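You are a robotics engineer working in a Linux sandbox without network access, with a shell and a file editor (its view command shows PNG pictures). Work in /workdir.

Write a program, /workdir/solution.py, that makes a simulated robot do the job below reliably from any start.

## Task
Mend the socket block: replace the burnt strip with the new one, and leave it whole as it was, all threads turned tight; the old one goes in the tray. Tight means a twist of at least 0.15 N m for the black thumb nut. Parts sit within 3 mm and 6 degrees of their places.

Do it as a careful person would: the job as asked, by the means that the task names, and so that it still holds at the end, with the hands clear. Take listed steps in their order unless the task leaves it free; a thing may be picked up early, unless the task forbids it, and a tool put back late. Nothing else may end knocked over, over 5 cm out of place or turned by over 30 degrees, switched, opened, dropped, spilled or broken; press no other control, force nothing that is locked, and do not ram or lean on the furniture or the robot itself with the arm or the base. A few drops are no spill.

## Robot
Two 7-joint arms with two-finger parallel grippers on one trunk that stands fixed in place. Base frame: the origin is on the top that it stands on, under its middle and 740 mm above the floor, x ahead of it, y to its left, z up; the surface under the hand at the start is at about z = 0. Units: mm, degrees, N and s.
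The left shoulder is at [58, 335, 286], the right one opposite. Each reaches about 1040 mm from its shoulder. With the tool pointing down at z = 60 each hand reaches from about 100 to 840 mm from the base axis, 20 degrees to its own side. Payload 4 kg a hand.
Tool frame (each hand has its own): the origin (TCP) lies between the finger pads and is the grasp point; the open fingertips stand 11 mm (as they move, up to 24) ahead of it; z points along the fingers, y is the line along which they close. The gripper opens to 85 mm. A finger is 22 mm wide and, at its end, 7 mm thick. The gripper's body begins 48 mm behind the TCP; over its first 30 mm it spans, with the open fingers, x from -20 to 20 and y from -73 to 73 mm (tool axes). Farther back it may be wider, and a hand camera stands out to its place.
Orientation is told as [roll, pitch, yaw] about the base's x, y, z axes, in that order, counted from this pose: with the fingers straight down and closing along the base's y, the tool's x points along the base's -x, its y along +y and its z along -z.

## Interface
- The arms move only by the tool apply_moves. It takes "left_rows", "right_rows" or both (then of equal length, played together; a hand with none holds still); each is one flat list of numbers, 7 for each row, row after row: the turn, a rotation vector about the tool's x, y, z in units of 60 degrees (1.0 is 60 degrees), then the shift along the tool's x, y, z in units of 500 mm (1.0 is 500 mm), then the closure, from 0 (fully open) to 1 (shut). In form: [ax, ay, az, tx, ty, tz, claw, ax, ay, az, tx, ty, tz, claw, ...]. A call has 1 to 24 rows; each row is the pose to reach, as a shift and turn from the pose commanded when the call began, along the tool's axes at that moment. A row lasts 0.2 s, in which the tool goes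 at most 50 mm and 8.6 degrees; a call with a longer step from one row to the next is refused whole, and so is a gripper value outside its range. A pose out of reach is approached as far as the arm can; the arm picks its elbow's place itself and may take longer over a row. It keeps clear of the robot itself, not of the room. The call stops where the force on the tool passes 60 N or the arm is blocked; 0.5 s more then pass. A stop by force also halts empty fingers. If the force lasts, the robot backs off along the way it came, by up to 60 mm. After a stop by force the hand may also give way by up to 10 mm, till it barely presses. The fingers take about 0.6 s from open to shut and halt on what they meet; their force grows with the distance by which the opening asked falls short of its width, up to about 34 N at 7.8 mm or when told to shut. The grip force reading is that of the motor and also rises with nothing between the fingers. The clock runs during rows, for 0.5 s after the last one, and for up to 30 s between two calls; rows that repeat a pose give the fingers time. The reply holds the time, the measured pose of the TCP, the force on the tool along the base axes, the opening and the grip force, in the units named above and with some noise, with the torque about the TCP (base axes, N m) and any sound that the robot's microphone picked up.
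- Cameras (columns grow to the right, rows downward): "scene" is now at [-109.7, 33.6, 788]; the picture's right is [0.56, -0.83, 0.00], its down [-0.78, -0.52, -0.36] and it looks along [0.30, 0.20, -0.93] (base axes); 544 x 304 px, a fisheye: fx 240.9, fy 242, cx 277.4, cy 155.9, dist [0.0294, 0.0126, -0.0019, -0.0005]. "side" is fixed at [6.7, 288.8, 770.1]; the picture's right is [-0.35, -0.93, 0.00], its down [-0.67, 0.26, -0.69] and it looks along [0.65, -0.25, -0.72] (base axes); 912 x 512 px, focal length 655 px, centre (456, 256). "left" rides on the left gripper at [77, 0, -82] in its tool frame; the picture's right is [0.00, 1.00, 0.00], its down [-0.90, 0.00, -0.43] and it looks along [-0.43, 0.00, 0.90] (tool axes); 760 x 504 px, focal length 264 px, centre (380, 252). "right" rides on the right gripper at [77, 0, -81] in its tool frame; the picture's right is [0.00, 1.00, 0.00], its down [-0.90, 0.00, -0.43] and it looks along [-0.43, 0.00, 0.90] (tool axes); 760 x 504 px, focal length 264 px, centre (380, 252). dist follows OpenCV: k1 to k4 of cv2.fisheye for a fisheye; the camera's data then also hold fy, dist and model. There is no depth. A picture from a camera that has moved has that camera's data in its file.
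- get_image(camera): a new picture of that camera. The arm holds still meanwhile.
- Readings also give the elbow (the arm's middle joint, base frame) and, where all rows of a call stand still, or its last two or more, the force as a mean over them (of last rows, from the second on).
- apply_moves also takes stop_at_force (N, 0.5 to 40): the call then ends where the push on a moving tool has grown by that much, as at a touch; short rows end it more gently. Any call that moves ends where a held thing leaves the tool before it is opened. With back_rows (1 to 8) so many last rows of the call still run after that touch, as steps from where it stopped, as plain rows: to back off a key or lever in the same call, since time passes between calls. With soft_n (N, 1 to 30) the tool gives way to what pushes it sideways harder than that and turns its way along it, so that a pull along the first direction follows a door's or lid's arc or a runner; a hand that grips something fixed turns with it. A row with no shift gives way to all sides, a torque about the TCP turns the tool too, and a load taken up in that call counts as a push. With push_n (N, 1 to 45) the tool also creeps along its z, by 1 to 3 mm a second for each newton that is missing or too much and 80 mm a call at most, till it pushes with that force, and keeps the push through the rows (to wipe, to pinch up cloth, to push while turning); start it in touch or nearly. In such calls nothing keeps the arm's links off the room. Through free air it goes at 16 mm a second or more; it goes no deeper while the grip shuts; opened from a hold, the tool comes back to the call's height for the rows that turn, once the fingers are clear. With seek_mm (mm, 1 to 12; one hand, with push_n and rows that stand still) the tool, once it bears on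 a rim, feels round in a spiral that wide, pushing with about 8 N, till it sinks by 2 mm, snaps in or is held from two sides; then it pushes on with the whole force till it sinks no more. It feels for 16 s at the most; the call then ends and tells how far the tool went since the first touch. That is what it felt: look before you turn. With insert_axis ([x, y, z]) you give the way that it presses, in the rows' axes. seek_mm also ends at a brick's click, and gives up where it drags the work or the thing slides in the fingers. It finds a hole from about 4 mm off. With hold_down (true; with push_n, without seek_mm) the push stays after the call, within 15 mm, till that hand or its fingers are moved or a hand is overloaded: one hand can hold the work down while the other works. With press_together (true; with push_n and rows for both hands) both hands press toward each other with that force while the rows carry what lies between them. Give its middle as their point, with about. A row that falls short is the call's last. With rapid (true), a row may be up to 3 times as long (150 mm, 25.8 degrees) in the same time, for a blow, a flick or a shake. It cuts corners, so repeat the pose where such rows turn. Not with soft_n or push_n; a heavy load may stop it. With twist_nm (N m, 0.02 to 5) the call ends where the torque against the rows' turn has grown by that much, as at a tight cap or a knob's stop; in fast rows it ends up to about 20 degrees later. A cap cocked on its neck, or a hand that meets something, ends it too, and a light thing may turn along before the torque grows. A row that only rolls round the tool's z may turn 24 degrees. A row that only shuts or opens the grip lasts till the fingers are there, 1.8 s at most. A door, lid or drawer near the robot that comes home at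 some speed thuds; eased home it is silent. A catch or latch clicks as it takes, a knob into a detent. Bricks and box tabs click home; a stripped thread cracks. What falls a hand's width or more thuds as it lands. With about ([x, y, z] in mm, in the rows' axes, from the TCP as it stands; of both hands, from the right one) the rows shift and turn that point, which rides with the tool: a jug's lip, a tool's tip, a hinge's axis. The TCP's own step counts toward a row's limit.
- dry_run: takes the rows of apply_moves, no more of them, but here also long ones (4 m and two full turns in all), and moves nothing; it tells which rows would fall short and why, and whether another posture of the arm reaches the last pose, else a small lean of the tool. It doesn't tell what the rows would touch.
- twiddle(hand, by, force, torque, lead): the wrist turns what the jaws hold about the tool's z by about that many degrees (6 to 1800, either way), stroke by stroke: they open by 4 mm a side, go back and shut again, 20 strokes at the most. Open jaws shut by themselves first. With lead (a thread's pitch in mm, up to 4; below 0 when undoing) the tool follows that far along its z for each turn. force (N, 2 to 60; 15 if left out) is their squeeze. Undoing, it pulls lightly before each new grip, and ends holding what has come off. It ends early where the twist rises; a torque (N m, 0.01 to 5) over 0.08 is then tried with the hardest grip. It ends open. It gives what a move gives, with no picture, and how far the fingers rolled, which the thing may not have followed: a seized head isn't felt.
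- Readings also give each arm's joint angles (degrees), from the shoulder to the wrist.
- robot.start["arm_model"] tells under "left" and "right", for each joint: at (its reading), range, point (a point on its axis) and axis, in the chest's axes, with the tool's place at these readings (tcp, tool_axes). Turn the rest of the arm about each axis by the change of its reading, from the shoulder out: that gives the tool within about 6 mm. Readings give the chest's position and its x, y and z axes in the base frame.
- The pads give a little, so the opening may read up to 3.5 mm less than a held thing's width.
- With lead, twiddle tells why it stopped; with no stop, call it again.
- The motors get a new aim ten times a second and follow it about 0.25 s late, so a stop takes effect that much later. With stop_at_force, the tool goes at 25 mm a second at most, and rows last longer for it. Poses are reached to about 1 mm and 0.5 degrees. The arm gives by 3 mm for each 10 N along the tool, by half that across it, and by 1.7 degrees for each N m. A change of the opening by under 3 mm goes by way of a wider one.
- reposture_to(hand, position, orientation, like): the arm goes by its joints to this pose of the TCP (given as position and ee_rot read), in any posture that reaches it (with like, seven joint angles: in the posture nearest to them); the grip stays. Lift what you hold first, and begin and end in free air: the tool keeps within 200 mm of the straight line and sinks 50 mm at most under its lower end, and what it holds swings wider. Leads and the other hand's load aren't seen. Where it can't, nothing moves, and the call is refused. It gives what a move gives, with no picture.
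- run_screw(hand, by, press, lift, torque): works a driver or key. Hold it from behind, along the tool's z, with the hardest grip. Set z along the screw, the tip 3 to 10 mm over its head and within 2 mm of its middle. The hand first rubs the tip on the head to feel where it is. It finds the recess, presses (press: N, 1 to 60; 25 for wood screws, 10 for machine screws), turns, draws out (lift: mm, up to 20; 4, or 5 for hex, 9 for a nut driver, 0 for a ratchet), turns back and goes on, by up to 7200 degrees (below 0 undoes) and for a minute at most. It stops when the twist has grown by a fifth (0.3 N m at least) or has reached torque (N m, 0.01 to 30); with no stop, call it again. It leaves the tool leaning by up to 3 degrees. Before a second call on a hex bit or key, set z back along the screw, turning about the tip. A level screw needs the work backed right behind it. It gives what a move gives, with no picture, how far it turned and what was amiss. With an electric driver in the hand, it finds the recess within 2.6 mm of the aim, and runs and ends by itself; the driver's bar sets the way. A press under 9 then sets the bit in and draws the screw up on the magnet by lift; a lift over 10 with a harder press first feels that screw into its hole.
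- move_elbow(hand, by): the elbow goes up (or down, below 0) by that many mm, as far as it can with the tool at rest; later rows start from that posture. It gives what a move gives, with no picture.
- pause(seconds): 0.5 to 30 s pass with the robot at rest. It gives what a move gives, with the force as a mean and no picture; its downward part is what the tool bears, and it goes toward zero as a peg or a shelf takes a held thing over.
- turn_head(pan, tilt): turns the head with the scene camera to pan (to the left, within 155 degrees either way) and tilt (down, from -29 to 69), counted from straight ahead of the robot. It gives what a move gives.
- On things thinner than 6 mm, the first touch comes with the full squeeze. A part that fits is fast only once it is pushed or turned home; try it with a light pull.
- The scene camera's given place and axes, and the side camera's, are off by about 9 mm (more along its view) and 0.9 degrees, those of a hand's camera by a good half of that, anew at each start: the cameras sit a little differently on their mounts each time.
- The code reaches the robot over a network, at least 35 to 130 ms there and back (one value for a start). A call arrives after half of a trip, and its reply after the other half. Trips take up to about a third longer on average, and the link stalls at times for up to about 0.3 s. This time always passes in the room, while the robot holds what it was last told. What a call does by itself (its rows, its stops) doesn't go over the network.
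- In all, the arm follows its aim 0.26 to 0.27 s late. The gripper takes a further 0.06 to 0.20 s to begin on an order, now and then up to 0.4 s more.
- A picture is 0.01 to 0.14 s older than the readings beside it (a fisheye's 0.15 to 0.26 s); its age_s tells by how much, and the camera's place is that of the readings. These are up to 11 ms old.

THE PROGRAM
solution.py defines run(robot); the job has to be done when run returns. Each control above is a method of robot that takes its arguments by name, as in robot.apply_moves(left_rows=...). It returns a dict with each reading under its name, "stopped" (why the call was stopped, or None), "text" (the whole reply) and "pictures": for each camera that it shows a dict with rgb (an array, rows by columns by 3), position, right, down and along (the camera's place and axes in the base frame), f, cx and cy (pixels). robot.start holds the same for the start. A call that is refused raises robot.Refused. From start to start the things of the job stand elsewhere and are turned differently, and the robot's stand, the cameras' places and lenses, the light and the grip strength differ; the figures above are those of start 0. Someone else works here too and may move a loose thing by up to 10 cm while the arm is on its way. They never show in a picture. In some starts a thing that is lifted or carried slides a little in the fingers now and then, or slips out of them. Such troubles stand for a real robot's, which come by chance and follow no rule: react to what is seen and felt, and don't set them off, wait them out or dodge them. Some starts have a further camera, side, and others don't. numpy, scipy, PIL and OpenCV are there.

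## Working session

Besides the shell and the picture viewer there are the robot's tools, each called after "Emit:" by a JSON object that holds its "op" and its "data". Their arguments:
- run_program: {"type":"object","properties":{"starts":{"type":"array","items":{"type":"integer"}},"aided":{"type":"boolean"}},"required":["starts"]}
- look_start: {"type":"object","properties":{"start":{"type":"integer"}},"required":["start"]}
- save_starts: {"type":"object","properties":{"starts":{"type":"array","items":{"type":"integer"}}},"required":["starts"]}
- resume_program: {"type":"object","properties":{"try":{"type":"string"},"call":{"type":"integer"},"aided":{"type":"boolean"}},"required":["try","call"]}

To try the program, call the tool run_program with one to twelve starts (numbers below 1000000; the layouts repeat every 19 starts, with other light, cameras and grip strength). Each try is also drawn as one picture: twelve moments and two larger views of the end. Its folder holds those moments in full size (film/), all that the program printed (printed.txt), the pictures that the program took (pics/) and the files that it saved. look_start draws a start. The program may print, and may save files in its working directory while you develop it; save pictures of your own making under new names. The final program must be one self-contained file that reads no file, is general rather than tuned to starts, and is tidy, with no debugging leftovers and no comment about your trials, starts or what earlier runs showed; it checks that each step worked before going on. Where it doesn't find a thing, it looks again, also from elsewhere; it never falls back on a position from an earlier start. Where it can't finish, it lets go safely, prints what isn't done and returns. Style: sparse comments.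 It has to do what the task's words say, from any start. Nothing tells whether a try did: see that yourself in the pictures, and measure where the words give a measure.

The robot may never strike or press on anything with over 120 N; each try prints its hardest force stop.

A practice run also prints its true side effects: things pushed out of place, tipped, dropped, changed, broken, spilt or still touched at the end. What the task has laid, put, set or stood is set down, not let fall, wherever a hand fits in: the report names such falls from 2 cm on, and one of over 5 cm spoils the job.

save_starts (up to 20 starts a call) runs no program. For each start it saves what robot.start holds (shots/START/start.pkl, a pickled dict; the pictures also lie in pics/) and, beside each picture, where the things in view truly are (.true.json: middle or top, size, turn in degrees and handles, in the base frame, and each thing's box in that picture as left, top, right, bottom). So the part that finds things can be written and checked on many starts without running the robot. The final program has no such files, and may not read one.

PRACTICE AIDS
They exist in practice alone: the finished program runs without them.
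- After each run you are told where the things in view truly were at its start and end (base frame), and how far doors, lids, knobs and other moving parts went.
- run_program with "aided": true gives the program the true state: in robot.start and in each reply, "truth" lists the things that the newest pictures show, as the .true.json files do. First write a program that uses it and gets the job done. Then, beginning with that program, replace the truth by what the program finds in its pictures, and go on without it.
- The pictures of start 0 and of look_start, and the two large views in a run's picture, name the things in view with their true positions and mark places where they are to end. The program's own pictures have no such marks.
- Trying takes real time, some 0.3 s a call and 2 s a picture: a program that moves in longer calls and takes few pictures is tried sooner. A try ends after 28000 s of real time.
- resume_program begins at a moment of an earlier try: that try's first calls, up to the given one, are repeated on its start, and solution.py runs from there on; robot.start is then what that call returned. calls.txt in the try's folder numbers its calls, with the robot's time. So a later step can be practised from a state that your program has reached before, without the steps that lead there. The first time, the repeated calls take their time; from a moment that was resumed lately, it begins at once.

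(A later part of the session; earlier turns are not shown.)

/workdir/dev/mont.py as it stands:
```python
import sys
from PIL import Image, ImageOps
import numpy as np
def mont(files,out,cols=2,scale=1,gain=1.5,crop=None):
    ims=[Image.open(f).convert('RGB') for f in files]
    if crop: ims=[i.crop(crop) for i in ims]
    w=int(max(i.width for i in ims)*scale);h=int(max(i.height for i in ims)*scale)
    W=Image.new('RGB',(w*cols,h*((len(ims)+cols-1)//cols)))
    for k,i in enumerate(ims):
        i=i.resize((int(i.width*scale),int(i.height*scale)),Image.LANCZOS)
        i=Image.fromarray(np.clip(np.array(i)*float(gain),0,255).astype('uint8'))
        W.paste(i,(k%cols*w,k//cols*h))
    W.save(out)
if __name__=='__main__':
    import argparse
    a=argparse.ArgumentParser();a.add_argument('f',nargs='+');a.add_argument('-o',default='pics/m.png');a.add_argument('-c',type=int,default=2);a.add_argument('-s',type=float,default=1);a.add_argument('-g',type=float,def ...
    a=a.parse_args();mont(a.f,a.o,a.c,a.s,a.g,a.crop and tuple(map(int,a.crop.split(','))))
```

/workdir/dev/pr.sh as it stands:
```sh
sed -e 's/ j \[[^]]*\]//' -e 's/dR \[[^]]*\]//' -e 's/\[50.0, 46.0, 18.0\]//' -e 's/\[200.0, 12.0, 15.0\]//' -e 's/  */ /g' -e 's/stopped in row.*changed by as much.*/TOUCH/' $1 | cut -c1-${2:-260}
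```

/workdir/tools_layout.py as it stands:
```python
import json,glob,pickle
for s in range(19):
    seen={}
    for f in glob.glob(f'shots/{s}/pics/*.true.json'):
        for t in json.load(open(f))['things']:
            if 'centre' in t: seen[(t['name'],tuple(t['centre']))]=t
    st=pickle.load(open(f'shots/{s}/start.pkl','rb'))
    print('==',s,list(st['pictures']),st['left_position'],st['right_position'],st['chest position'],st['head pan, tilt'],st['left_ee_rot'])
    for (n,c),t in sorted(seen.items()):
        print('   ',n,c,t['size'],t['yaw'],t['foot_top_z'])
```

View /workdir/runs/012_start0/film.png

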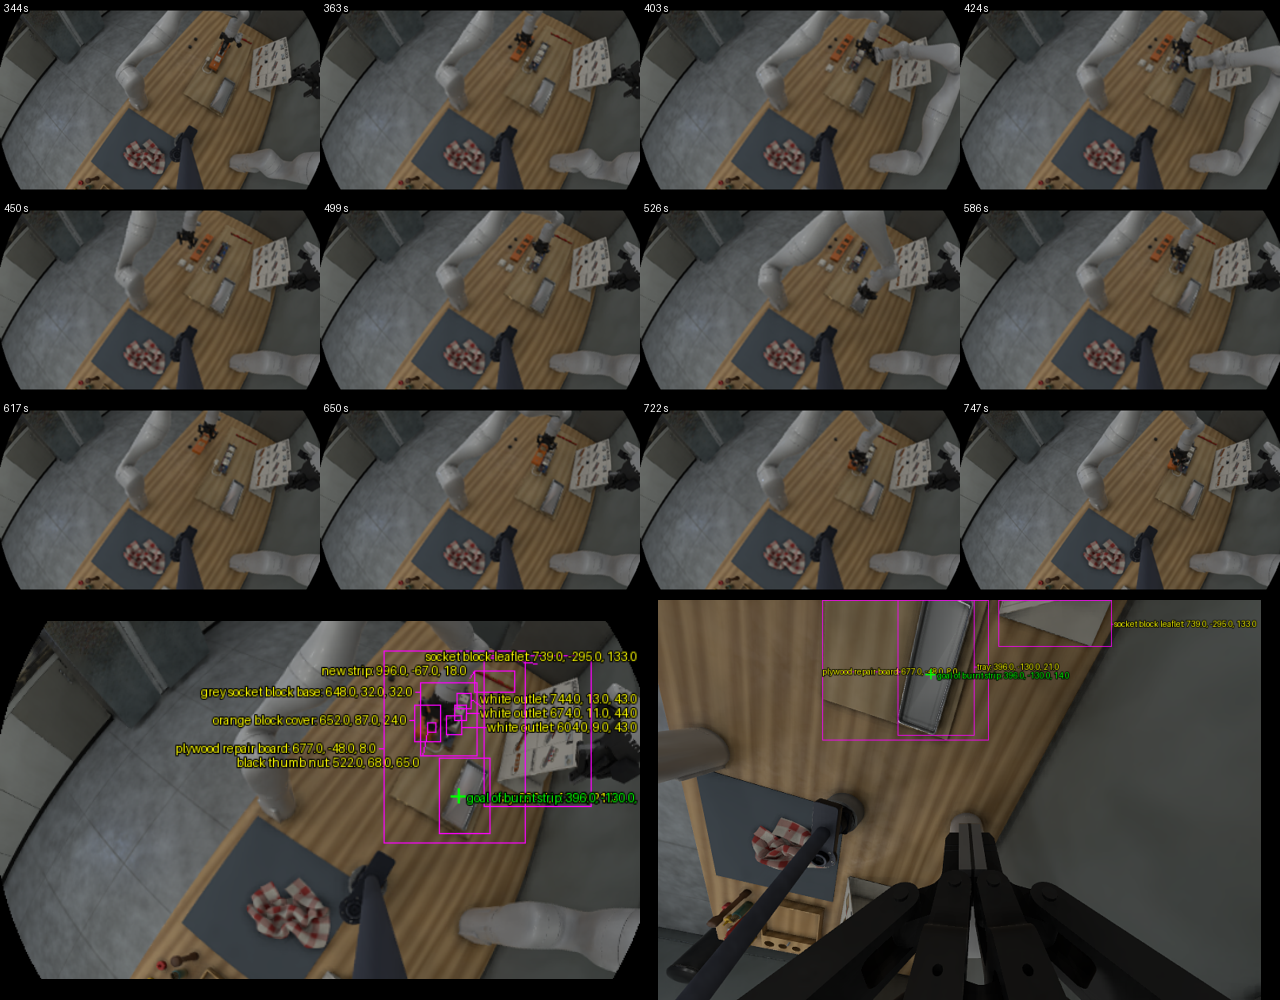

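```bash
cd /workdir && for f in e8 e9 e10; do echo "== $f"; cat dev/$f.py; done; for r in 009 010 011; do echo == $r; sh dev/pr.sh runs/${r}_start0/printed.txt 200 | grep -i -E "pull|pop|snap" | head -40; done
```

```text
== e8
def find(robot,name,cam='left'):
    return [t for t in robot.get_image(camera=cam)['truth'] if name in t['name'] and 'centre' in t]
def run(robot):
    L,R = Arm(robot,'left'),Arm(robot,'right')
    L.go([655,70,100]); L.posture([620,83.7,100],tool(0,0)); tell(robot)
    L.go(claw=1-22/85); L.exact([620,83.7,49.5],tool(0,0),step=10); L.pic(); L.grip(1); L.pic()
    for k in range(3): L.by([0,0,3],step=1.5,hold=2)
    L.by([0,0,25],step=10,hold=3); tell(robot,only='strip')
    L.by([0,-70,20]); L.pic(); L.by([-60,0,0]); L.pic(); L.by([120,0,0]); L.pic()
    for dx,dy in ((0,0),(0,1.2),(1.5,-1.2)):
        L.go([620+dx,83.7+dy,80]); L.exact([620+dx,83.7+dy,61],tool(0,0),step=10); tell(robot,only='burnt')
        L.by([0,0,-16],step=2,stop_at_force=8,tag='insert'); L.by([0,0,0],hold=2); tell(robot,only='burnt')
        L.by([0,0,25],step=3,tag='out')
    L.go([620,83.7,100]); L.go([337,-68,100]); L.go([337,-68,55]); L.by([0,0,-25],step=4,stop_at_force=3); L.grip(1-25/85); L.by([0,0,70]); tell(robot,only='burnt')
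    L.go([500,250,120],claw=.3)
    o=[t for t in find(robot,'outlet') if t['centre'][1]>250][0]; print(o)
    c=np.array(o['centre']); hd=(o['yaw']+90)%180-90
    L.go([c[0],c[1],100],tool(hd,0)); L.exact([c[0],c[1],31.5],tool(hd,0),step=15); L.pic(); L.grip(1); L.by([0,0,70]); L.pic()
    for dx,dy in ((0,0),(0,1.2),(1.5,0),(-2,-2)):
        L.go([655+dx,69.7+dy,95],tool(0,0)); L.exact([655+dx,69.7+dy,75],tool(0,0),step=10); tell(robot,only='outlet')
        L.by([0,0,-16],step=2,stop_at_force=10,tag='insert'); L.by([0,0,0],hold=2); tell(robot,only='outlet')
        L.by([0,0,20],step=3,tag='out')
== e9
def find(robot,name,cam='left'):
    return [t for t in robot.get_image(camera=cam)['truth'] if name in t['name'] and 'centre' in t]
def creep(L,dz,n,until=None):
    out=[]
    for k in range(n):
        L.by([0,0,dz],hold=2,tag=''); out.append('%.1f:%.1f%s'%(L.p[2],L.force[2],L.last.get('heard','')))
        if until and (until in L.last.get('heard','') or abs(L.force[2])>14): break
    print('creep',' '.join(out), L.force, L.torque)
def run(robot):
    L,R = Arm(robot,'left'),Arm(robot,'right')
    L.go([654.5,69.5,110],tool(0,0),claw=.1)
    L.exact([654.5,69.5,47],tool(0,0),step=20); L.grip(1); L.by([0,0,20],step=3,hold=2); L.by([0,0,50],step=10,hold=3); tell(robot,only='cover')
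    L.go([654.5,210,120]); L.go([654.5,210,40]); L.by([0,0,-20],stop_at_force=3,step=5); L.grip(0); L.by([0,0,90]); tell(robot,only='cover')
    spots=[(430,200),(430,270),(510,290)]
    for x,sp in zip((585,655,725),spots):
        lean=12 if x>700 else 0
        L.go(*nutpose((x,69.7),0,lean,80),claw=.3)
        L.exact(*nutpose((x,69.7),0,lean,46.5 if lean else 45),step=20); L.grip(1)
        creep(L,.6,12,'pop')
        if 'pop' not in L.last.get('heard',''):
            tell(robot); return
        L.by([0,0,8],step=2,hold=2)
        if x==655:
            for d in ((0,0),(1.5,0),(0,1.5)):
                p=nutpose((x+d[0],69.7+d[1]),0,lean,53)[0]
                L.exact(p,tool(0,0)); tell(robot,only='outlet')
                creep(L,-1,14,'click'); tell(robot,only='outlet'); creep(L,1,12,'pop'); L.go(p)
        L.by([0,0,40],step=10,hold=3)
        L.go(*nutpose(sp,0,lean,90)); L.go(*nutpose(sp,0,lean,25)); L.by([0,0,-20],stop_at_force=3,step=5); L.grip(.3); L.by([0,0,80])
    L.go([620,83.7,100],tool(0,0),claw=1-22/85); L.exact([620,83.7,49.5],tool(0,0),step=10); L.pic(); L.grip(1); L.pic()
    creep(L,.6,12,'pop'); tell(robot)
== e10
def find(robot,name,cam='left'):
    return [t for t in robot.get_image(camera=cam)['truth'] if name in t['name'] and 'centre' in t]
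def creep(L,dz,n,until=None):
    out=[]
    for k in range(n):
        L.by([0,0,dz],hold=2,tag=''); out.append('%.1f:%.1f%s'%(L.p[2],L.force[2],L.last.get('heard','')))
        if until and (until in L.last.get('heard','') or abs(L.force[2])>8): break
    print('creep',' '.join(out), L.force, L.torque)
def run(robot):
    L,R = Arm(robot,'left'),Arm(robot,'right')
    L.go([654.5,69.5,110],tool(0,0),claw=.1)
    L.exact([654.5,69.5,47],tool(0,0),step=20); L.grip(1); L.by([0,0,20],step=3,hold=2); L.by([0,0,50],step=10,hold=3); tell(robot,only='cover')
    L.go([654.5,210,120]); L.go([654.5,210,40]); L.by([0,0,-20],stop_at_force=3,step=5); L.grip(0); L.by([0,0,90]); tell(robot,only='cover')
    spots=[(430,200),(430,270),(510,290)]
    for x,sp in zip((585,655,725),spots):
        lean=12 if x>700 else 0
        L.go(*nutpose((x,69.7),0,lean,80),claw=.3)
        L.exact(*nutpose((x,69.7),0,lean,46.5 if lean else 45),step=20); L.grip(1)
        p0=L.p.copy()
        if x==725:
            for k in range(18):
                mode=k%3
                kw=[dict(step=1),dict(step=10),dict(step=2,soft_n=1)][mode]
                L.by([0,0,7],hold=2,tag='PULL%d'%mode,**kw)
                L.sync(); L.go([p0[0],p0[1],p0[2]-6],step=2,stop_at_force=6,tag='push'); L.sync()
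                L.go(claw=.45,tag=''); L.sync(); 
                L.exact(p0+[0,(k//3%3-1)*.8,0],tool(0,lean)); L.grip(1)
        L.by([0,0,7],step=10,hold=2,tag='PULL')
        if L.force[2]<-2: tell(robot); return
        L.by([0,0,40],step=10,hold=3)
        L.go(*nutpose(sp,0,lean,90)); L.go(*nutpose(sp,0,lean,25)); L.by([0,0,-20],stop_at_force=3,step=5); L.grip(.3); L.by([0,0,80])
    L.go([620,83.7,100],tool(0,0),claw=1-22/85); L.exact([620,83.7,49.5],tool(0,0),step=10); L.grip(1); L.pic()
    L.by([0,0,30],step=5,hold=3); tell(robot,only='burnt')
    L.by([0,-70,20]); L.pic(); L.by([-60,0,0]); L.pic(); L.by([120,0,0]); L.pic()
    for dx,dy,yaw in ((0,0,0),(0,1.2,0),(1.5,-1.2,0),(-2.5,0,0),(0,2.2,0),(0,0,1)):
        L.go([620+dx,83.7+dy,80],tool(yaw,0)); L.exact([620+dx,83.7+dy,61],tool(yaw,0),step=10); print('TRY',dx,dy,yaw); tell(robot,only='burnt')
        L.by([0,0,-18],step=2,stop_at_force=6,tag='INSERT'); tell(robot,only='burnt')
        L.by([0,0,25],step=3,tag='out')
    L.go([620,83.7,100],tool(0,0)); L.go([337,-68,100]); L.go([337,-68,55]); L.by([0,0,-25],step=4,stop_at_force=3); L.grip(1-25/85); L.by([0,0,70]); tell(robot,only='burnt')
    L.go([655,70,100],claw=0); L.pic(); L.go([600,70,60]); L.pic(); L.go([655,70,60],tool(-90,0)); L.pic()
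== 009
go [508.5 295.9 89.1] | t 507.0 pos [505.1 295.2 90.2] F [-0.7 -0.4 0.5] [0.01, 0.03, -0.01] w 45.9 33.2 heard=pop
== 010
creep 65.4:0.8 66.4:-0.0pop [ 0.5 0.3 -0. ] [-0. 0.1 0. ]
creep 64.0:0.1 64.0:0.0 65.1:-0.1pop [-0.3 0.6 -0.1] [ 0. 0. -0.]
creep 71.3:-0.2 71.4:-0.4 70.2:-0.6 68.9:-0.3 67.6:0.0 66.6:-0.4 66.8:-0.2 65.3:-0.6 65.0:1.2 64.2:2.7snap 64.2:2.8 64.2:5.3 64.2:6.9 64.2:8.4 [-1.3 2.1 8.4] [ 0. 0.1 -0. ]
creep 64.2:8.3 64.2:5.0 64.2:4.2 64.2:2.7 64.2:1.4 64.2:-1.7 64.2:-4.5 65.8:-4.6 67.1:-4.6 67.3:-4.6 70.5:-1.8pop [-0.1 -0.2 -1.8] [-0. -0. 0.]
creep 72.8:-0.2 71.9:-0.5 70.8:-0.1 70.0:-0.6 69.3:1.6 69.2:1.6 68.9:3.7 68.6:3.5 64.1:-0.8snap 64.1:-0.1 64.1:1.4 64.1:2.6 64.1:3.9 64.1:5.9 [-4.8 2.9 5.9] [0.1 0.1 0. ]
creep 64.1:4.7 64.1:2.9 64.1:1.8 64.1:0.1 64.1:0.1 64.1:-3.7 66.9:-0.2pop [-0.2 -0.1 -0.2] [ 0. 0. -0.]
creep 71.7:-0.2 70.7:-0.7 69.4:0.0 68.8:0.5 67.8:1.5 67.2:-0.4 65.8:-0.1 65.5:-0.3 65.2:0.9 64.2:2.6snap 64.2:4.1 64.2:5.5 64.2:6.8 64.2:8.0 [-3. 1.3 8. ] [0. 0.1 0. ]
creep 64.2:7.0 64.2:5.9 64.2:2.4 64.2:3.1 64.2:-1.6 64.2:-2.2 64.3:-4.8 65.6:-4.5 68.9:-0.2pop [ 0. 0.1 -0.2] [-0. 0. -0.]
creep 65.7:0.4 65.7:-1.5 65.7:-2.4 67.3:-0.3pop [ 0.2 0.1 -0.3] [ 0. -0. 0.]
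== 011
PULL [584.2 70.1 73. ] | t 374.8 pos [584.6 69.2 72.4] F [ 0.2 0.1 -0. ] M [0.01, -0.02, 0.01] w 38.0 33.7 heard=pop
PULL [654.9 68.3 70.7] | t 392.0 pos [654.6 69.9 69.9] F [-0. 0. -0.1] M [-0.02, 0.01, 0.0] w 38.0 33.7 heard=pop
PULL0 [721. 69.2 71.1] | t 411.5 pos [721.3 71.1 72.7] F [-0.2 0.2 -0.3] M [0.03, -0.01, 0.0] w 37.8 33.7 heard=pop
PULL1 [722.9 70.2 74.2] | t 421.1 pos [723.1 69.6 73.9] F [ 0.3 -0. -4.1] M [-0.04, -0.3, -0.01] w 37.9 34.0 
PULL2 [721.8 68.6 74.5] | t 430.9 pos [722. 69.7 73.8] F [ 0.1 0.2 -0.3] M [0.0, 0.04, -0.01] w 37.8 33.8 heard=pop
push [721.9 70.4 61.6] | t 432.9 pos [721.2 69.9 62.8] F [ 2.1 -1.4 1.7] [-0.05, 0.19, 0.02] w 37.8 34.0 heard=snap
PULL0 [721. 69.5 74.4] | t 441.6 pos [721.5 70. 74.5] F [ 0.4 -0.1 -0.2] M [0.01, 0.0, 0.01] w 37.8 33.7 heard=pop
grip 1.00 [721.9 70.4 67.6] | t 447.2 pos [722. 70.5 67.7] F [-0.1 -0.3 0.4] M [0.01, -0.04, -0.04] w 37.9 33.3 heard=pop
PULL1 [721.9 70.4 74.6] | t 448.4 pos [721.8 70.9 74.6] F [ 0.1 0.1 -0.5] M [-0.01, 0.0, -0.02] w 37.9 33.5 
PULL2 [721.1 69.6 74.6] | t 458.1 pos [722. 69.6 73.8] F [ 0.2 0.1 -0.6] M [-0.04, 0.02, 0.0] w 37.7 33.2 heard=pop
PULL0 [721.7 71.3 74.5] | t 469.3 pos [722.2 71. 73.6] F [-0.2 0. -0.5] M [-0.02, -0.01, -0.01] w 38.2 33.5 heard=pop
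grip 1.00 [722.4 71.2 67.7] | t 477.6 pos [721.3 71.3 67.6] F [-0. -0.4 -0.2] M [-0.01, 0.03, -0.01] w 38.1 33.2 heard=pop
PULL1 [722.4 71.2 74.7] | t 478.8 pos [721.9 71.6 74.4] F [ 0.3 -0.1 0.1] M [0.02, 0.01, 0.01] w 38.1 33.3 
grip 1.00 [720.5 71.7 67.2] | t 487.4 pos [721.8 70.8 67.1] F [ 0.2 -0.5 0.2] M [-0.01, -0.01, 0.01] w 38.1 33.3 heard=pop
PULL2 [720.5 71.7 74.2] | t 489.2 pos [721.9 71.3 73.9] F [ 0.1 0.1 -0.4] M [-0.02, -0.03, 0.0] w 38.1 33.5 
grip 1.00 [722.1 73.2 67.7] | t 497.7 pos [722.7 71.2 68.2] F [-0.1 -0.1 0.2] M [0.0, -0.02, -0.01] w 37.8 34.0 heard=pop
PULL0 [722.1 73.2 74.7] | t 500.1 pos [721.8 72. 75.5] F [-0. -0.1 -0.3] M [0.01, 0.01, -0.02] w 37.8 33.3 
PULL1 [721. 69.4 73.8] | t 509.8 pos [722.4 69.5 74.5] F [-0.2 0.1 -4.3] M [-0.02, -0.32, 0.03] w 37.5 33.5 
PULL2 [721.1 69.6 74.2] | t 519.1 pos [721.8 69.5 75. ] F [ 0.2 0.2 -0.2] M [0.01, 0.0, 0.01] w 38.2 33.5 heard=pop
PULL0 [722.1 69. 74. ] | t 529.2 pos [722.2 69.4 74. ] F [-0.3 0.2 -4.4] M [-0.04, -0.31, -0.03] w 37.9 34.0 
PULL1 [720.7 71. 75.3] | t 538.7 pos [722.5 69.7 72.1] F [ 0.3 0.3 -4.9] M [-0.01, -0.32, 0.02] w 37.8 33.9 
PULL2 [722.3 69.8 78.1] | t 548.9 pos [722.8 70.4 70.7] F [-0.1 0.1 -4. ] M [0.02, -0.02, -0.02] w 38.2 34.0 
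PULL0 [721.5 70.7 74.1] | t 559.5 pos [723. 70.9 73.4] F [ 0.1 0.2 -0.3] M [0.01, 0.04, -0.01] w 38.1 33.4 heard=pop
PULL1 [722.8 73. 74.4] | t 568.8 pos [721.9 71.8 74. ] F [ 0.3 0.2 -0.2] M [0.03, -0.01, 0.0] w 37.9 33.2 heard=pop
PULL2 [722.6 70.6 73.4] | t 579.2 pos [721.9 70.6 70.3] F [ 0.3 0.2 -3.1] M [0.02, 0.12, -0.04] w 38.1 33.8 
PULL [721.8 70.9 79.4] | t 589.8 pos [722.5 71.3 74.9] F [ 0. 0.4 -4.4] M [-0.05, -0.35, -0.01] w 38.3 33.5 
```

```bash
cd /workdir && ls runs/012_start0/pics | head -100 | tr '\n' ' '; sh dev/pr.sh runs/012_start0/printed.txt 220 | tail -75 | grep -v "^ T black thumb nut .701" | grep -E "TRY|INSERT|nut"
```

```text
223_left.json 223_left.png 232_left.json 232_left.png 239_left.json 239_left.png 252_side.json 252_side.png 268_side.json 268_side.png 288_side.json 288_side.png 306_left.json 306_left.png 308_left.json 308_left.png 310_left.json 310_left.png 312_left.json 312_left.png 314_left.json 314_left.png 320_left.json 320_left.png 322_left.json 322_left.png 329_left.json 329_left.png 331_left.json 331_left.png 338_left.json 338_left.png 340_left.json 340_left.png 347_left.json 347_left.png 349_left.json 349_left.png 357_left.json 357_left.png 359_left.json 359_left.png 366_left.json 366_left.png 368_left.json 368_left.png 375_left.json 375_left.png 377_left.json 377_left.png 386_left.json 386_left.png 388_left.json 388_left.png 390_left.json 390_left.png 392_left.json 392_left.png 395_left.json 395_left.png 408_left.json 408_left.png 413_left.json 413_left.png 423_left.json 423_left.png 428_left.json 428_left.png 441_left.json 441_left.png 446_left.json 446_left.png 459_left.json 459_left.png 461_left.json 461_left.png 468_left.json 468_left.png 470_left.json 470_left.png 477_left.json 477_left.png 479_left.json 479_left.png 487_left.json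 487_left.png 489_left.json 489_left.png 496_left.json 496_left.png 498_left.json 498_left.png 505_left.json 505_left.png 507_left.json 507_left.png 518_left.json 518_left.png 530_left.json 530_left.png TRY -2.5 -1 0
INSERT [652.6 68.5 43.2] | t 667.3 pos [653.1 70.2 60. ] F [-0.6 3. -0.3] [0.0, 0.03, 0.0] w 57.7 33.3 TOUCH
TRY 0 0 0
INSERT [656. 72.4 42.5] | t 678.2 pos [655.6 70.9 51. ] F [0.4 0.3 1.3] [-0.09, -0.02, 0.0] w 57.7 33.5 TOUCH
INSERT [654.9 70.3 42.5] | t 686.7 pos [654.1 70.5 55.2] F [-0.5 1.9 -2. ] [0.09, 0.06, -0.03] w 57.7 33.6 TOUCH
TRY 0 0
 T black thumb nut [522.0, 70.0, 65.0] [26.0, 26.0, 15.0] yaw 113.0 tilt 1 [57.0, 72.0]
INSERT [523.3 72.2 66.8] | t 705.6 pos [523.7 70.4 68.5] F [ 0.4 -0.7 1.8] [-0.02, 0.0, 0.04] w 24.1 33.7 
 T black thumb nut [522.0, 70.0, 50.0] [26.0, 26.0, 15.0] yaw 113.0 tilt 1 [42.0, 57.0]
TRY 1 0
 T black thumb nut [524.0, 69.0, 65.0] [26.0, 26.0, 15.0] yaw 113.0 tilt 1 [57.0, 73.0]
INSERT [525. 70.2 65.9] | t 713.6 pos [525.3 69.5 68.9] F [ 0.5 -0.1 0.7] [-0.02, 0.01, -0.02] w 24.1 33.9 TOUCH
 T black thumb nut [524.0, 70.0, 50.0] [26.0, 26.0, 15.0] yaw 113.0 tilt 1 [42.0, 58.0]
TRY 0 1.5
 T black thumb nut [522.0, 72.0, 65.0] [26.0, 26.0, 15.0] yaw 113.0 tilt 1 [57.0, 72.0]
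INSERT [524.3 72.5 68.5] | t 722.0 pos [524.4 71.5 68.2] F [-0.5 -0.4 1.5] [-0.03, -0.01, -0.02] w 24.1 33.7 
 T black thumb nut [523.0, 72.0, 49.0] [26.0, 26.0, 15.0] yaw 113.0 tilt 1 [42.0, 57.0]
TRY -2 0
 T black thumb nut [520.0, 70.0, 65.0] [26.0, 26.0, 15.0] yaw 113.0 tilt 1 [57.0, 72.0]
INSERT [521.5 69.7 68. ] | t 727.8 pos [521.9 69.1 69.3] F [ 0.9 -0.4 1.3] [-0.06, 0.03, -0.02] w 24.1 33.4 
 T black thumb nut [521.0, 69.0, 50.0] [26.0, 26.0, 15.0] yaw 113.0 tilt 1 [43.0, 58.0]
TRY 0 -2.5
 T black thumb nut [522.0, 68.0, 66.0] [26.0, 26.0, 15.0] yaw 113.0 tilt 1 [58.0, 73.0]
INSERT [524. 68.9 69.7] | t 736.1 pos [523.9 67.4 70.5] F [-0.5 -1.4 1.5] [-0.04, 0.0, -0.02] w 24.1 33.8 
 T black thumb nut [523.0, 67.0, 52.0] [26.0, 26.0, 15.0] yaw 113.0 tilt 1 [44.0, 59.0]
TRY 0 0
 T black thumb nut [522.0, 70.0, 66.0] [26.0, 26.0, 15.0] yaw 113.0 tilt 1 [58.0, 74.0]
INSERT [523.2 69.5 68.2] | t 744.8 pos [523.6 67.9 69.5] F [-0.2 -0.6 0.6] [-0.02, 0.01, 0.01] w 24.1 34.2 TOUCH
 T black thumb nut [522.0, 68.0, 51.0] [26.0, 26.0, 15.0] yaw 113.0 tilt 0 [43.0, 58.0]
```

```bash
cd /workdir && python3 dev/mont.py runs/012_start0/pics/252_side.png runs/012_start0/pics/268_side.png -c 2 -s 1.6 -g 1.8 --crop 200,0,700,440 -o pics/m.png
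```

```text
(no output)
```

View /workdir/pics/m.png

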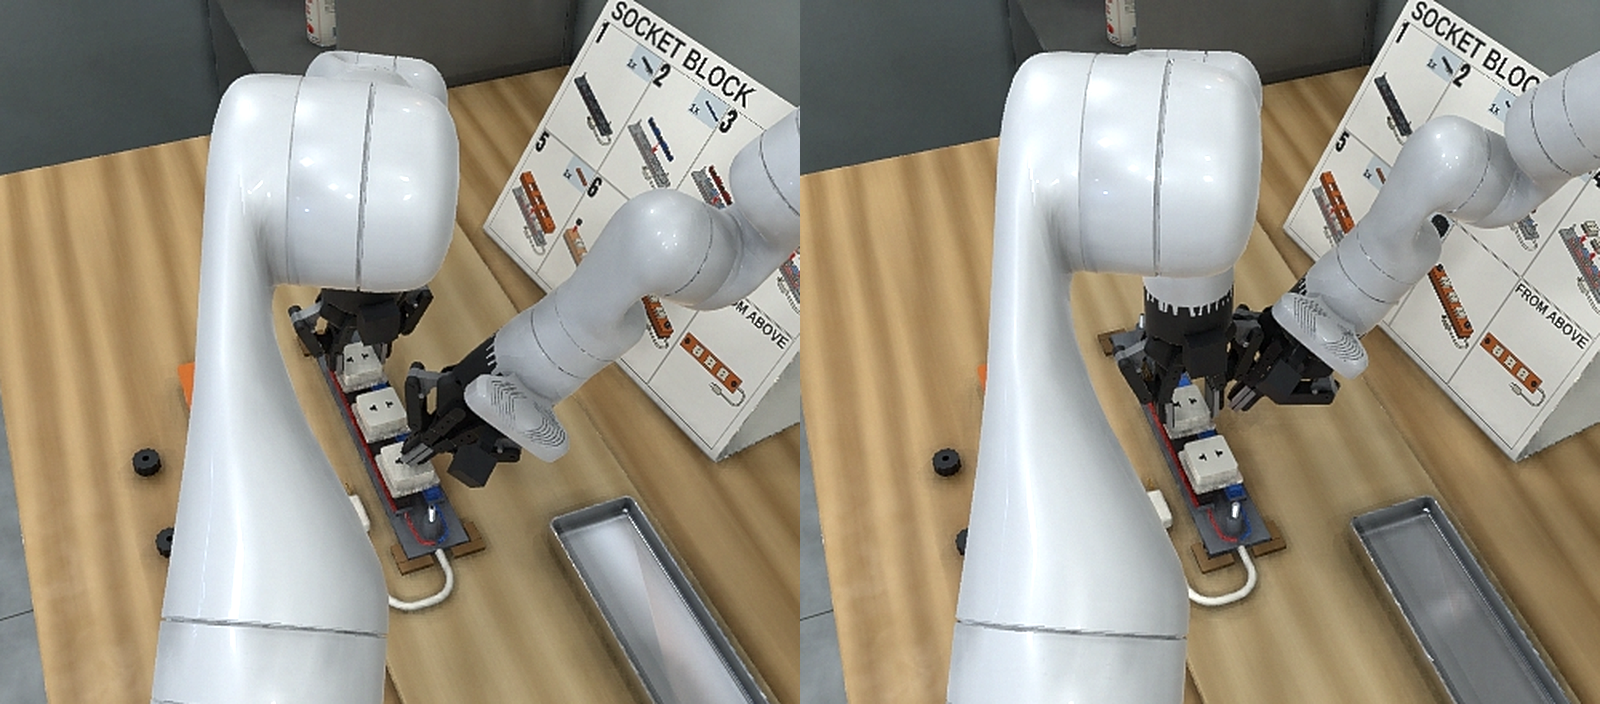

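```bash
cd /workdir && ls shots/0/pics shots/2/pics && python3 dev/mont.py shots/{0,2,3,6,11,13,15,17,18}/pics/000_scene.png -c 3 -s 1.0 -g 1.0 -o pics/m.png && python3 dev/mont.py shots/{0,2,3,6,11,13,15,17,18}/pics/000_left.png -c 3 -s 0.7 -g 1.0 -o pics/m2.png; python3 - <<'E'
import json,glob,pickle
for s in range(19):
    st=pickle.load(open(f'shots/{s}/start.pkl','rb'))
    zs={}
    for f in glob.glob(f'shots/{s}/pics/*.true.json'):
        for t in json.load(open(f))['things']:
            if 'centre' in t: zs[t['name']]=t['foot_top_z']
    print(s,list(st['pictures']),st['left_position'],st['right_position'],st['head pan, tilt'],zs.get('orange block cover'),[round(p['f'],1) for p in st['pictures'].values()],[p['rgb'].shape[:2] for p in st['pictures'].values()], sorted(zs)[:0])
E
```

```text
shots/0/pics:
000_left.json
000_left.png
000_left.true.json
000_right.json
000_right.png
000_right.true.json
000_scene.json
000_scene.png
000_scene.true.json
000_side.json
000_side.png
000_side.true.json

shots/2/pics:
000_left.json
000_left.png
000_left.true.json
000_right.json
000_right.png
000_right.true.json
000_scene.json
000_scene.png
000_scene.true.json
000_side.json
000_side.png
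000_side.true.json
0 ['scene', 'right', 'left', 'side'] [481.7, 251.6, 274.1] [444.7, -116.7, 332.2] [33.7, 68.8] [18.0, 42.0] [240.9, 264.5, 264.5, 655.1] [(304, 544), (504, 760), (504, 760), (512, 912)] []
1 ['scene', 'right', 'left', 'side'] [410.9, 206.4, 294.4] [436.8, -144.0, 252.2] [-21.0, 35.2] [18.0, 42.0] [240.9, 264.5, 264.5, 703.4] [(304, 544), (504, 760), (504, 760), (512, 912)] []
2 ['scene', 'right', 'left', 'side'] [501.5, 560.9, 257.2] [370.5, 65.3, 268.9] [66.9, 59.9] [18.0, 42.0] [240.9, 264.5, 264.5, 552.6] [(304, 544), (504, 760), (504, 760), (512, 912)] []
3 ['scene', 'right', 'left', 'side'] [417.1, 193.5, 326.1] [446.8, -109.0, 266.3] [9.8, 59.9] [18.0, 42.0] [240.9, 264.5, 264.5, 703.4] [(304, 544), (504, 760), (504, 760), (512, 912)] []
4 ['scene', 'right', 'left', 'side'] [410.8, 206.2, 313.0] [435.7, -147.8, 284.5] [-27.4, 68.8] [18.0, 42.0] [240.9, 264.5, 264.5, 606.5] [(304, 544), (504, 760), (504, 760), (512, 912)] []
5 ['scene', 'right', 'left', 'side'] [413.2, 201.7, 355.1] [445.9, -112.7, 250.9] [33.1, 64.6] [18.0, 42.0] [240.9, 264.5, 264.5, 589.8] [(304, 544), (504, 760), (504, 760), (512, 912)] []
6 ['scene', 'right', 'left', 'side'] [483.6, 248.0, 282.7] [435.0, -148.9, 252.7] [4.8, 33.7] [18.0, 42.0] [240.9, 264.5, 264.5, 616.7] [(304, 544), (504, 760), (504, 760), (512, 912)] []
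7 ['scene', 'right', 'left', 'side'] [477.4, 259.8, 255.2] [436.2, -145.5, 299.0] [-13.6, 60.9] [18.0, 42.0] [240.9, 264.5, 264.5, 703.4] [(304, 544), (504, 760), (504, 760), (512, 912)] []
8 ['scene', 'right', 'left', 'side'] [409.9, 209.2, 320.5] [363.3, -97.8, 351.1] [-17.5, 53.9] [18.0, 42.0] [240.9, 264.5, 264.5, 703.4] [(304, 544), (504, 760), (504, 760), (512, 912)] []
9 ['scene', 'right', 'left', 'side'] [409.9, 208.2, 347.2] [447.6, -105.2, 281.0] [-20.2, 58.0] [18.0, 42.0] [240.9, 264.5, 264.5, 590.2] [(304, 544), (504, 760), (504, 760), (512, 912)] []
10 ['scene', 'right', 'left', 'side'] [388.5, 246.2, 344.2] [436.3, -145.0, 302.8] [3.2, 58.2] [18.0, 42.0] [240.9, 264.5, 264.5, 633.9] [(304, 544), (504, 760), (504, 760), (512, 912)] []
11 ['scene', 'right', 'left', 'side'] [424.0, 635.3, 328.8] [452.4, 82.8, 298.1] [20.7, 61.1] [18.0, 42.0] [240.9, 264.5, 264.5, 631.9] [(304, 544), (504, 760), (504, 760), (512, 912)] []
12 ['scene', 'right', 'left', 'side'] [519.8, 318.1, 266.2] [436.3, -145.4, 249.9] [30.8, 68.8] [18.0, 42.0] [240.9, 264.5, 264.5, 601.0] [(304, 544), (504, 760), (504, 760), (512, 912)] []
13 ['scene', 'right', 'left', 'side'] [474.0, 265.6, 259.2] [441.8, -127.6, 333.0] [33.5, 57.7] [18.0, 42.0] [240.9, 264.5, 264.5, 703.4] [(304, 544), (504, 760), (504, 760), (512, 912)] []
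14 ['scene', 'right', 'left', 'side'] [516.0, 301.5, 267.4] [428.0, -168.0, 287.4] [31.6, 65.5] [18.0, 42.0] [240.9, 264.5, 264.5, 703.4] [(304, 544), (504, 760), (504, 760), (512, 912)] []
15 ['scene', 'right', 'left', 'side'] [398.3, 230.0, 353.7] [438.0, -139.7, 286.6] [4.7, 59.3] [18.0, 42.0] [240.9, 264.5, 264.5, 703.4] [(304, 544), (504, 760), (504, 760), (512, 912)] []
16 ['scene', 'right', 'left', 'side'] [423.9, 177.9, 316.8] [426.2, -172.6, 310.2] [-35.5, 56.4] [18.0, 42.0] [240.9, 264.5, 264.5, 603.1] [(304, 544), (504, 760), (504, 760), (512, 912)] []
17 ['scene', 'right', 'left', 'side'] [403.5, 480.0, 309.1] [373.2, 49.4, 310.3] [9.7, 65.1] [18.0, 42.0] [240.9, 264.5, 264.5, 703.4] [(304, 544), (504, 760), (504, 760), (512, 912)] []
18 ['scene', 'right', 'left', 'side'] [411.4, 429.0, 266.2] [376.1, 8.8, 273.5] [-1.1, 58.8] [18.0, 42.0] [240.9, 264.5, 264.5, 653.7] [(304, 544), (504, 760), (504, 760), (512, 912)] []
```

View /workdir/pics/m.png

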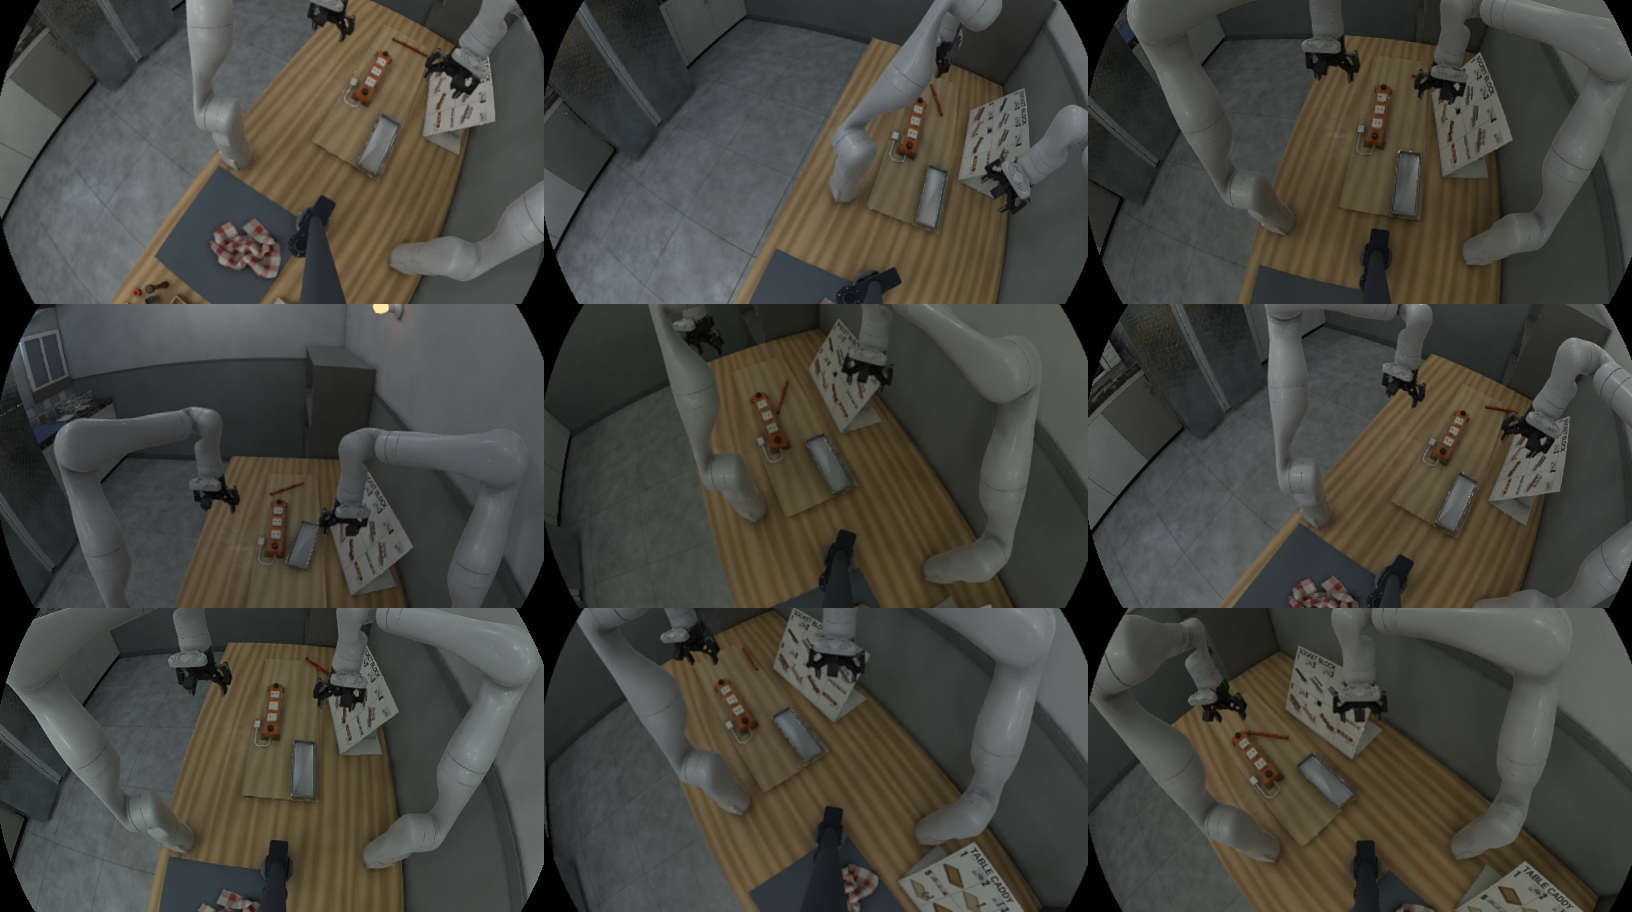

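View /workdir/pics/m2.png

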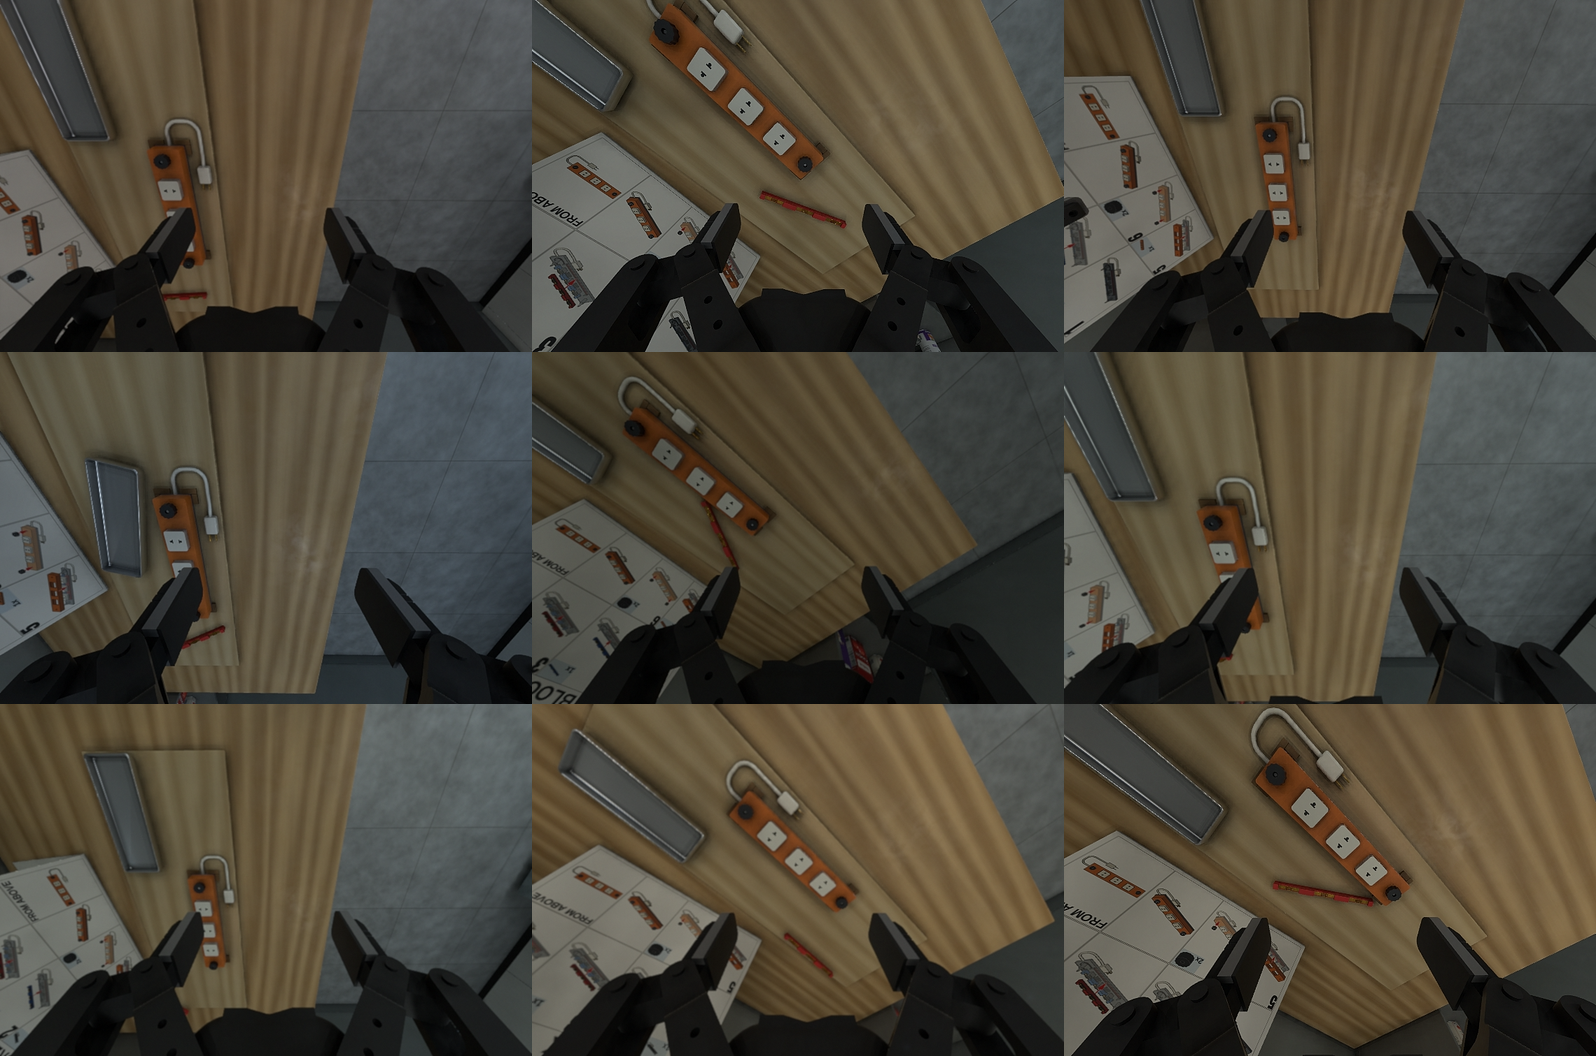

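```bash
cd /workdir && ls runs/010_start0/pics/*.png runs/008_start0/pics/*.png runs/007_start0/pics/*.png | sed 's/.*runs.//;s/_start0.pics//' | tr '\n' ' '; python3 tools_layout.py | grep -E "==|leaflet|new strip" | cut -c1-120 | sed 's/\[.scene.*//' | paste - - - | sed 's/\[200.0, 12.0, 15.0\]//; s/  */ /g'
```

```text
007/125_left.png 007/131_left.png 007/138_left.png 007/180_left.png 007/187_left.png 007/193_left.png 007/195_left.png 007/202_left.png 007/203_side.png 007/209_left.png 007/211_left.png 007/213_left.png 007/215_left.png 007/218_left.png 007/220_left.png 008/222_left.png 008/228_left.png 008/233_left.png 008/235_right.png 008/243_left.png 008/250_left.png 008/255_left.png 008/262_left.png 008/269_left.png 008/274_left.png 008/281_left.png 008/283_left.png 008/285_left.png 008/287_left.png 008/289_left.png 008/291_left.png 008/293_left.png 010/223_left.png 010/232_left.png 010/239_left.png 010/271_left.png 010/286_left.png 010/304_left.png 010/320_left.png 010/333_left.png 010/349_left.png 010/390_left.png 010/392_left.png 010/406_left.png == 0 	 new strip (973.0, -22.0, 18.0) 95.0 [10.0, 25.0]	 socket block leaflet (739.0, -283.0, 133.0) [420.0, 193.0, 265.0] -171.0 [0.0, 265.0]
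== 1 	 new strip (874.0, -70.0, 18.0) 141.0 [10.0, 25.0]	 socket block leaflet (661.0, -265.0, 133.0) [420.0, 193.0, 265.0] 177.0 [0.0, 265.0]
== 2 	 new strip (663.0, 572.0, 18.0) 67.0 [10.0, 25.0]	 socket block leaflet (720.0, 252.0, 133.0) [420.0, 193.0, 265.0] -140.0 [0.0, 265.0]
== 3 	 new strip (865.0, -142.0, 16.0) 119.0 [0.0, 33.0]	 socket block leaflet (541.0, -270.0, 133.0) [420.0, 193.0, 265.0] -173.0 [0.0, 265.0]
== 4 	 new strip (872.0, 43.0, 18.0) -78.0 [10.0, 25.0]	 socket block leaflet (567.0, -285.0, 133.0) [420.0, 193.0, 265.0] -175.0 [0.0, 265.0]
== 5 	 new strip (828.0, -73.0, 18.0) 180.0 [10.0, 25.0]	 socket block leaflet (573.0, -285.0, 133.0) [420.0, 193.0, 265.0] -171.0 [0.0, 265.0]
== 6 	 new strip (926.0, 37.0, 18.0) -59.0 [10.0, 25.0]	 socket block leaflet (557.0, -284.0, 133.0) [420.0, 193.0, 265.0] -171.0 [0.0, 265.0]
== 7 	 new strip (807.0, 24.0, 18.0) -123.0 [10.0, 25.0]	 socket block leaflet (564.0, -287.0, 133.0) [420.0, 193.0, 265.0] -178.0 [0.0, 265.0]
== 8 	 new strip (1007.0, -61.0, 18.0) 17.0 [10.0, 25.0]	== 9 
 new strip (922.0, 30.0, 18.0) 63.0 [10.0, 25.0]	 socket block leaflet (706.0, -291.0, 133.0) [420.0, 193.0, 265.0] 176.0 [0.0, 265.0]	== 10 
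 new strip (935.0, 14.0, 18.0) -9.0 [10.0, 25.0]	 socket block leaflet (729.0, -288.0, 133.0) [420.0, 193.0, 265.0] -173.0 [0.0, 265.0]	== 11 
 new strip (562.0, 445.0, 18.0) -167.0 [10.0, 25.0]	 socket block leaflet (684.0, 203.0, 133.0) [420.0, 193.0, 265.0] -140.0 [0.0, 265.0]	== 12 
 new strip (891.0, 63.0, 18.0) 109.0 [10.0, 25.0]	 socket block leaflet (593.0, -259.0, 133.0) [420.0, 193.0, 265.0] -177.0 [0.0, 265.0]	== 13 
 new strip (997.0, -107.0, 18.0) 117.0 [10.0, 25.0]	 socket block leaflet (652.0, -292.0, 133.0) [420.0, 193.0, 265.0] 176.0 [0.0, 265.0]	== 14 
 new strip (691.0, -98.0, 18.0) 163.0 [10.0, 25.0]	 socket block leaflet (721.0, -279.0, 133.0) [420.0, 193.0, 265.0] -175.0 [0.0, 265.0]	== 15 
 new strip (1006.0, -147.0, 16.0) -131.0 [0.0, 32.0]	 socket block leaflet (673.0, -288.0, 133.0) [420.0, 193.0, 265.0] -174.0 [0.0, 265.0]	== 16 
 new strip (993.0, -151.0, 14.0) 161.0 [0.0, 28.0]	 socket block leaflet (584.0, -285.0, 133.0) [420.0, 193.0, 265.0] 174.0 [0.0, 265.0]	== 17 
 new strip (738.0, 508.0, 18.0) -139.0 [10.0, 25.0]	 socket block leaflet (633.0, 152.0, 133.0) [420.0, 193.0, 265.0] -129.0 [0.0, 265.0]	== 18 
 new strip (526.0, 410.0, 18.0) 78.0 [10.0, 25.0]	 socket block leaflet (614.0, 140.0, 133.0) [420.0, 193.0, 265.0] -132.0 [0.0, 265.0]	
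```

```bash
cd /workdir && python3 dev/mont.py runs/007_start0/pics/{125,195,213}_left.png runs/010_start0/pics/{239,390,392}_left.png -c 2 -s 1.0 -g 1.7 -o pics/m.png
```

```text
(no output)
```

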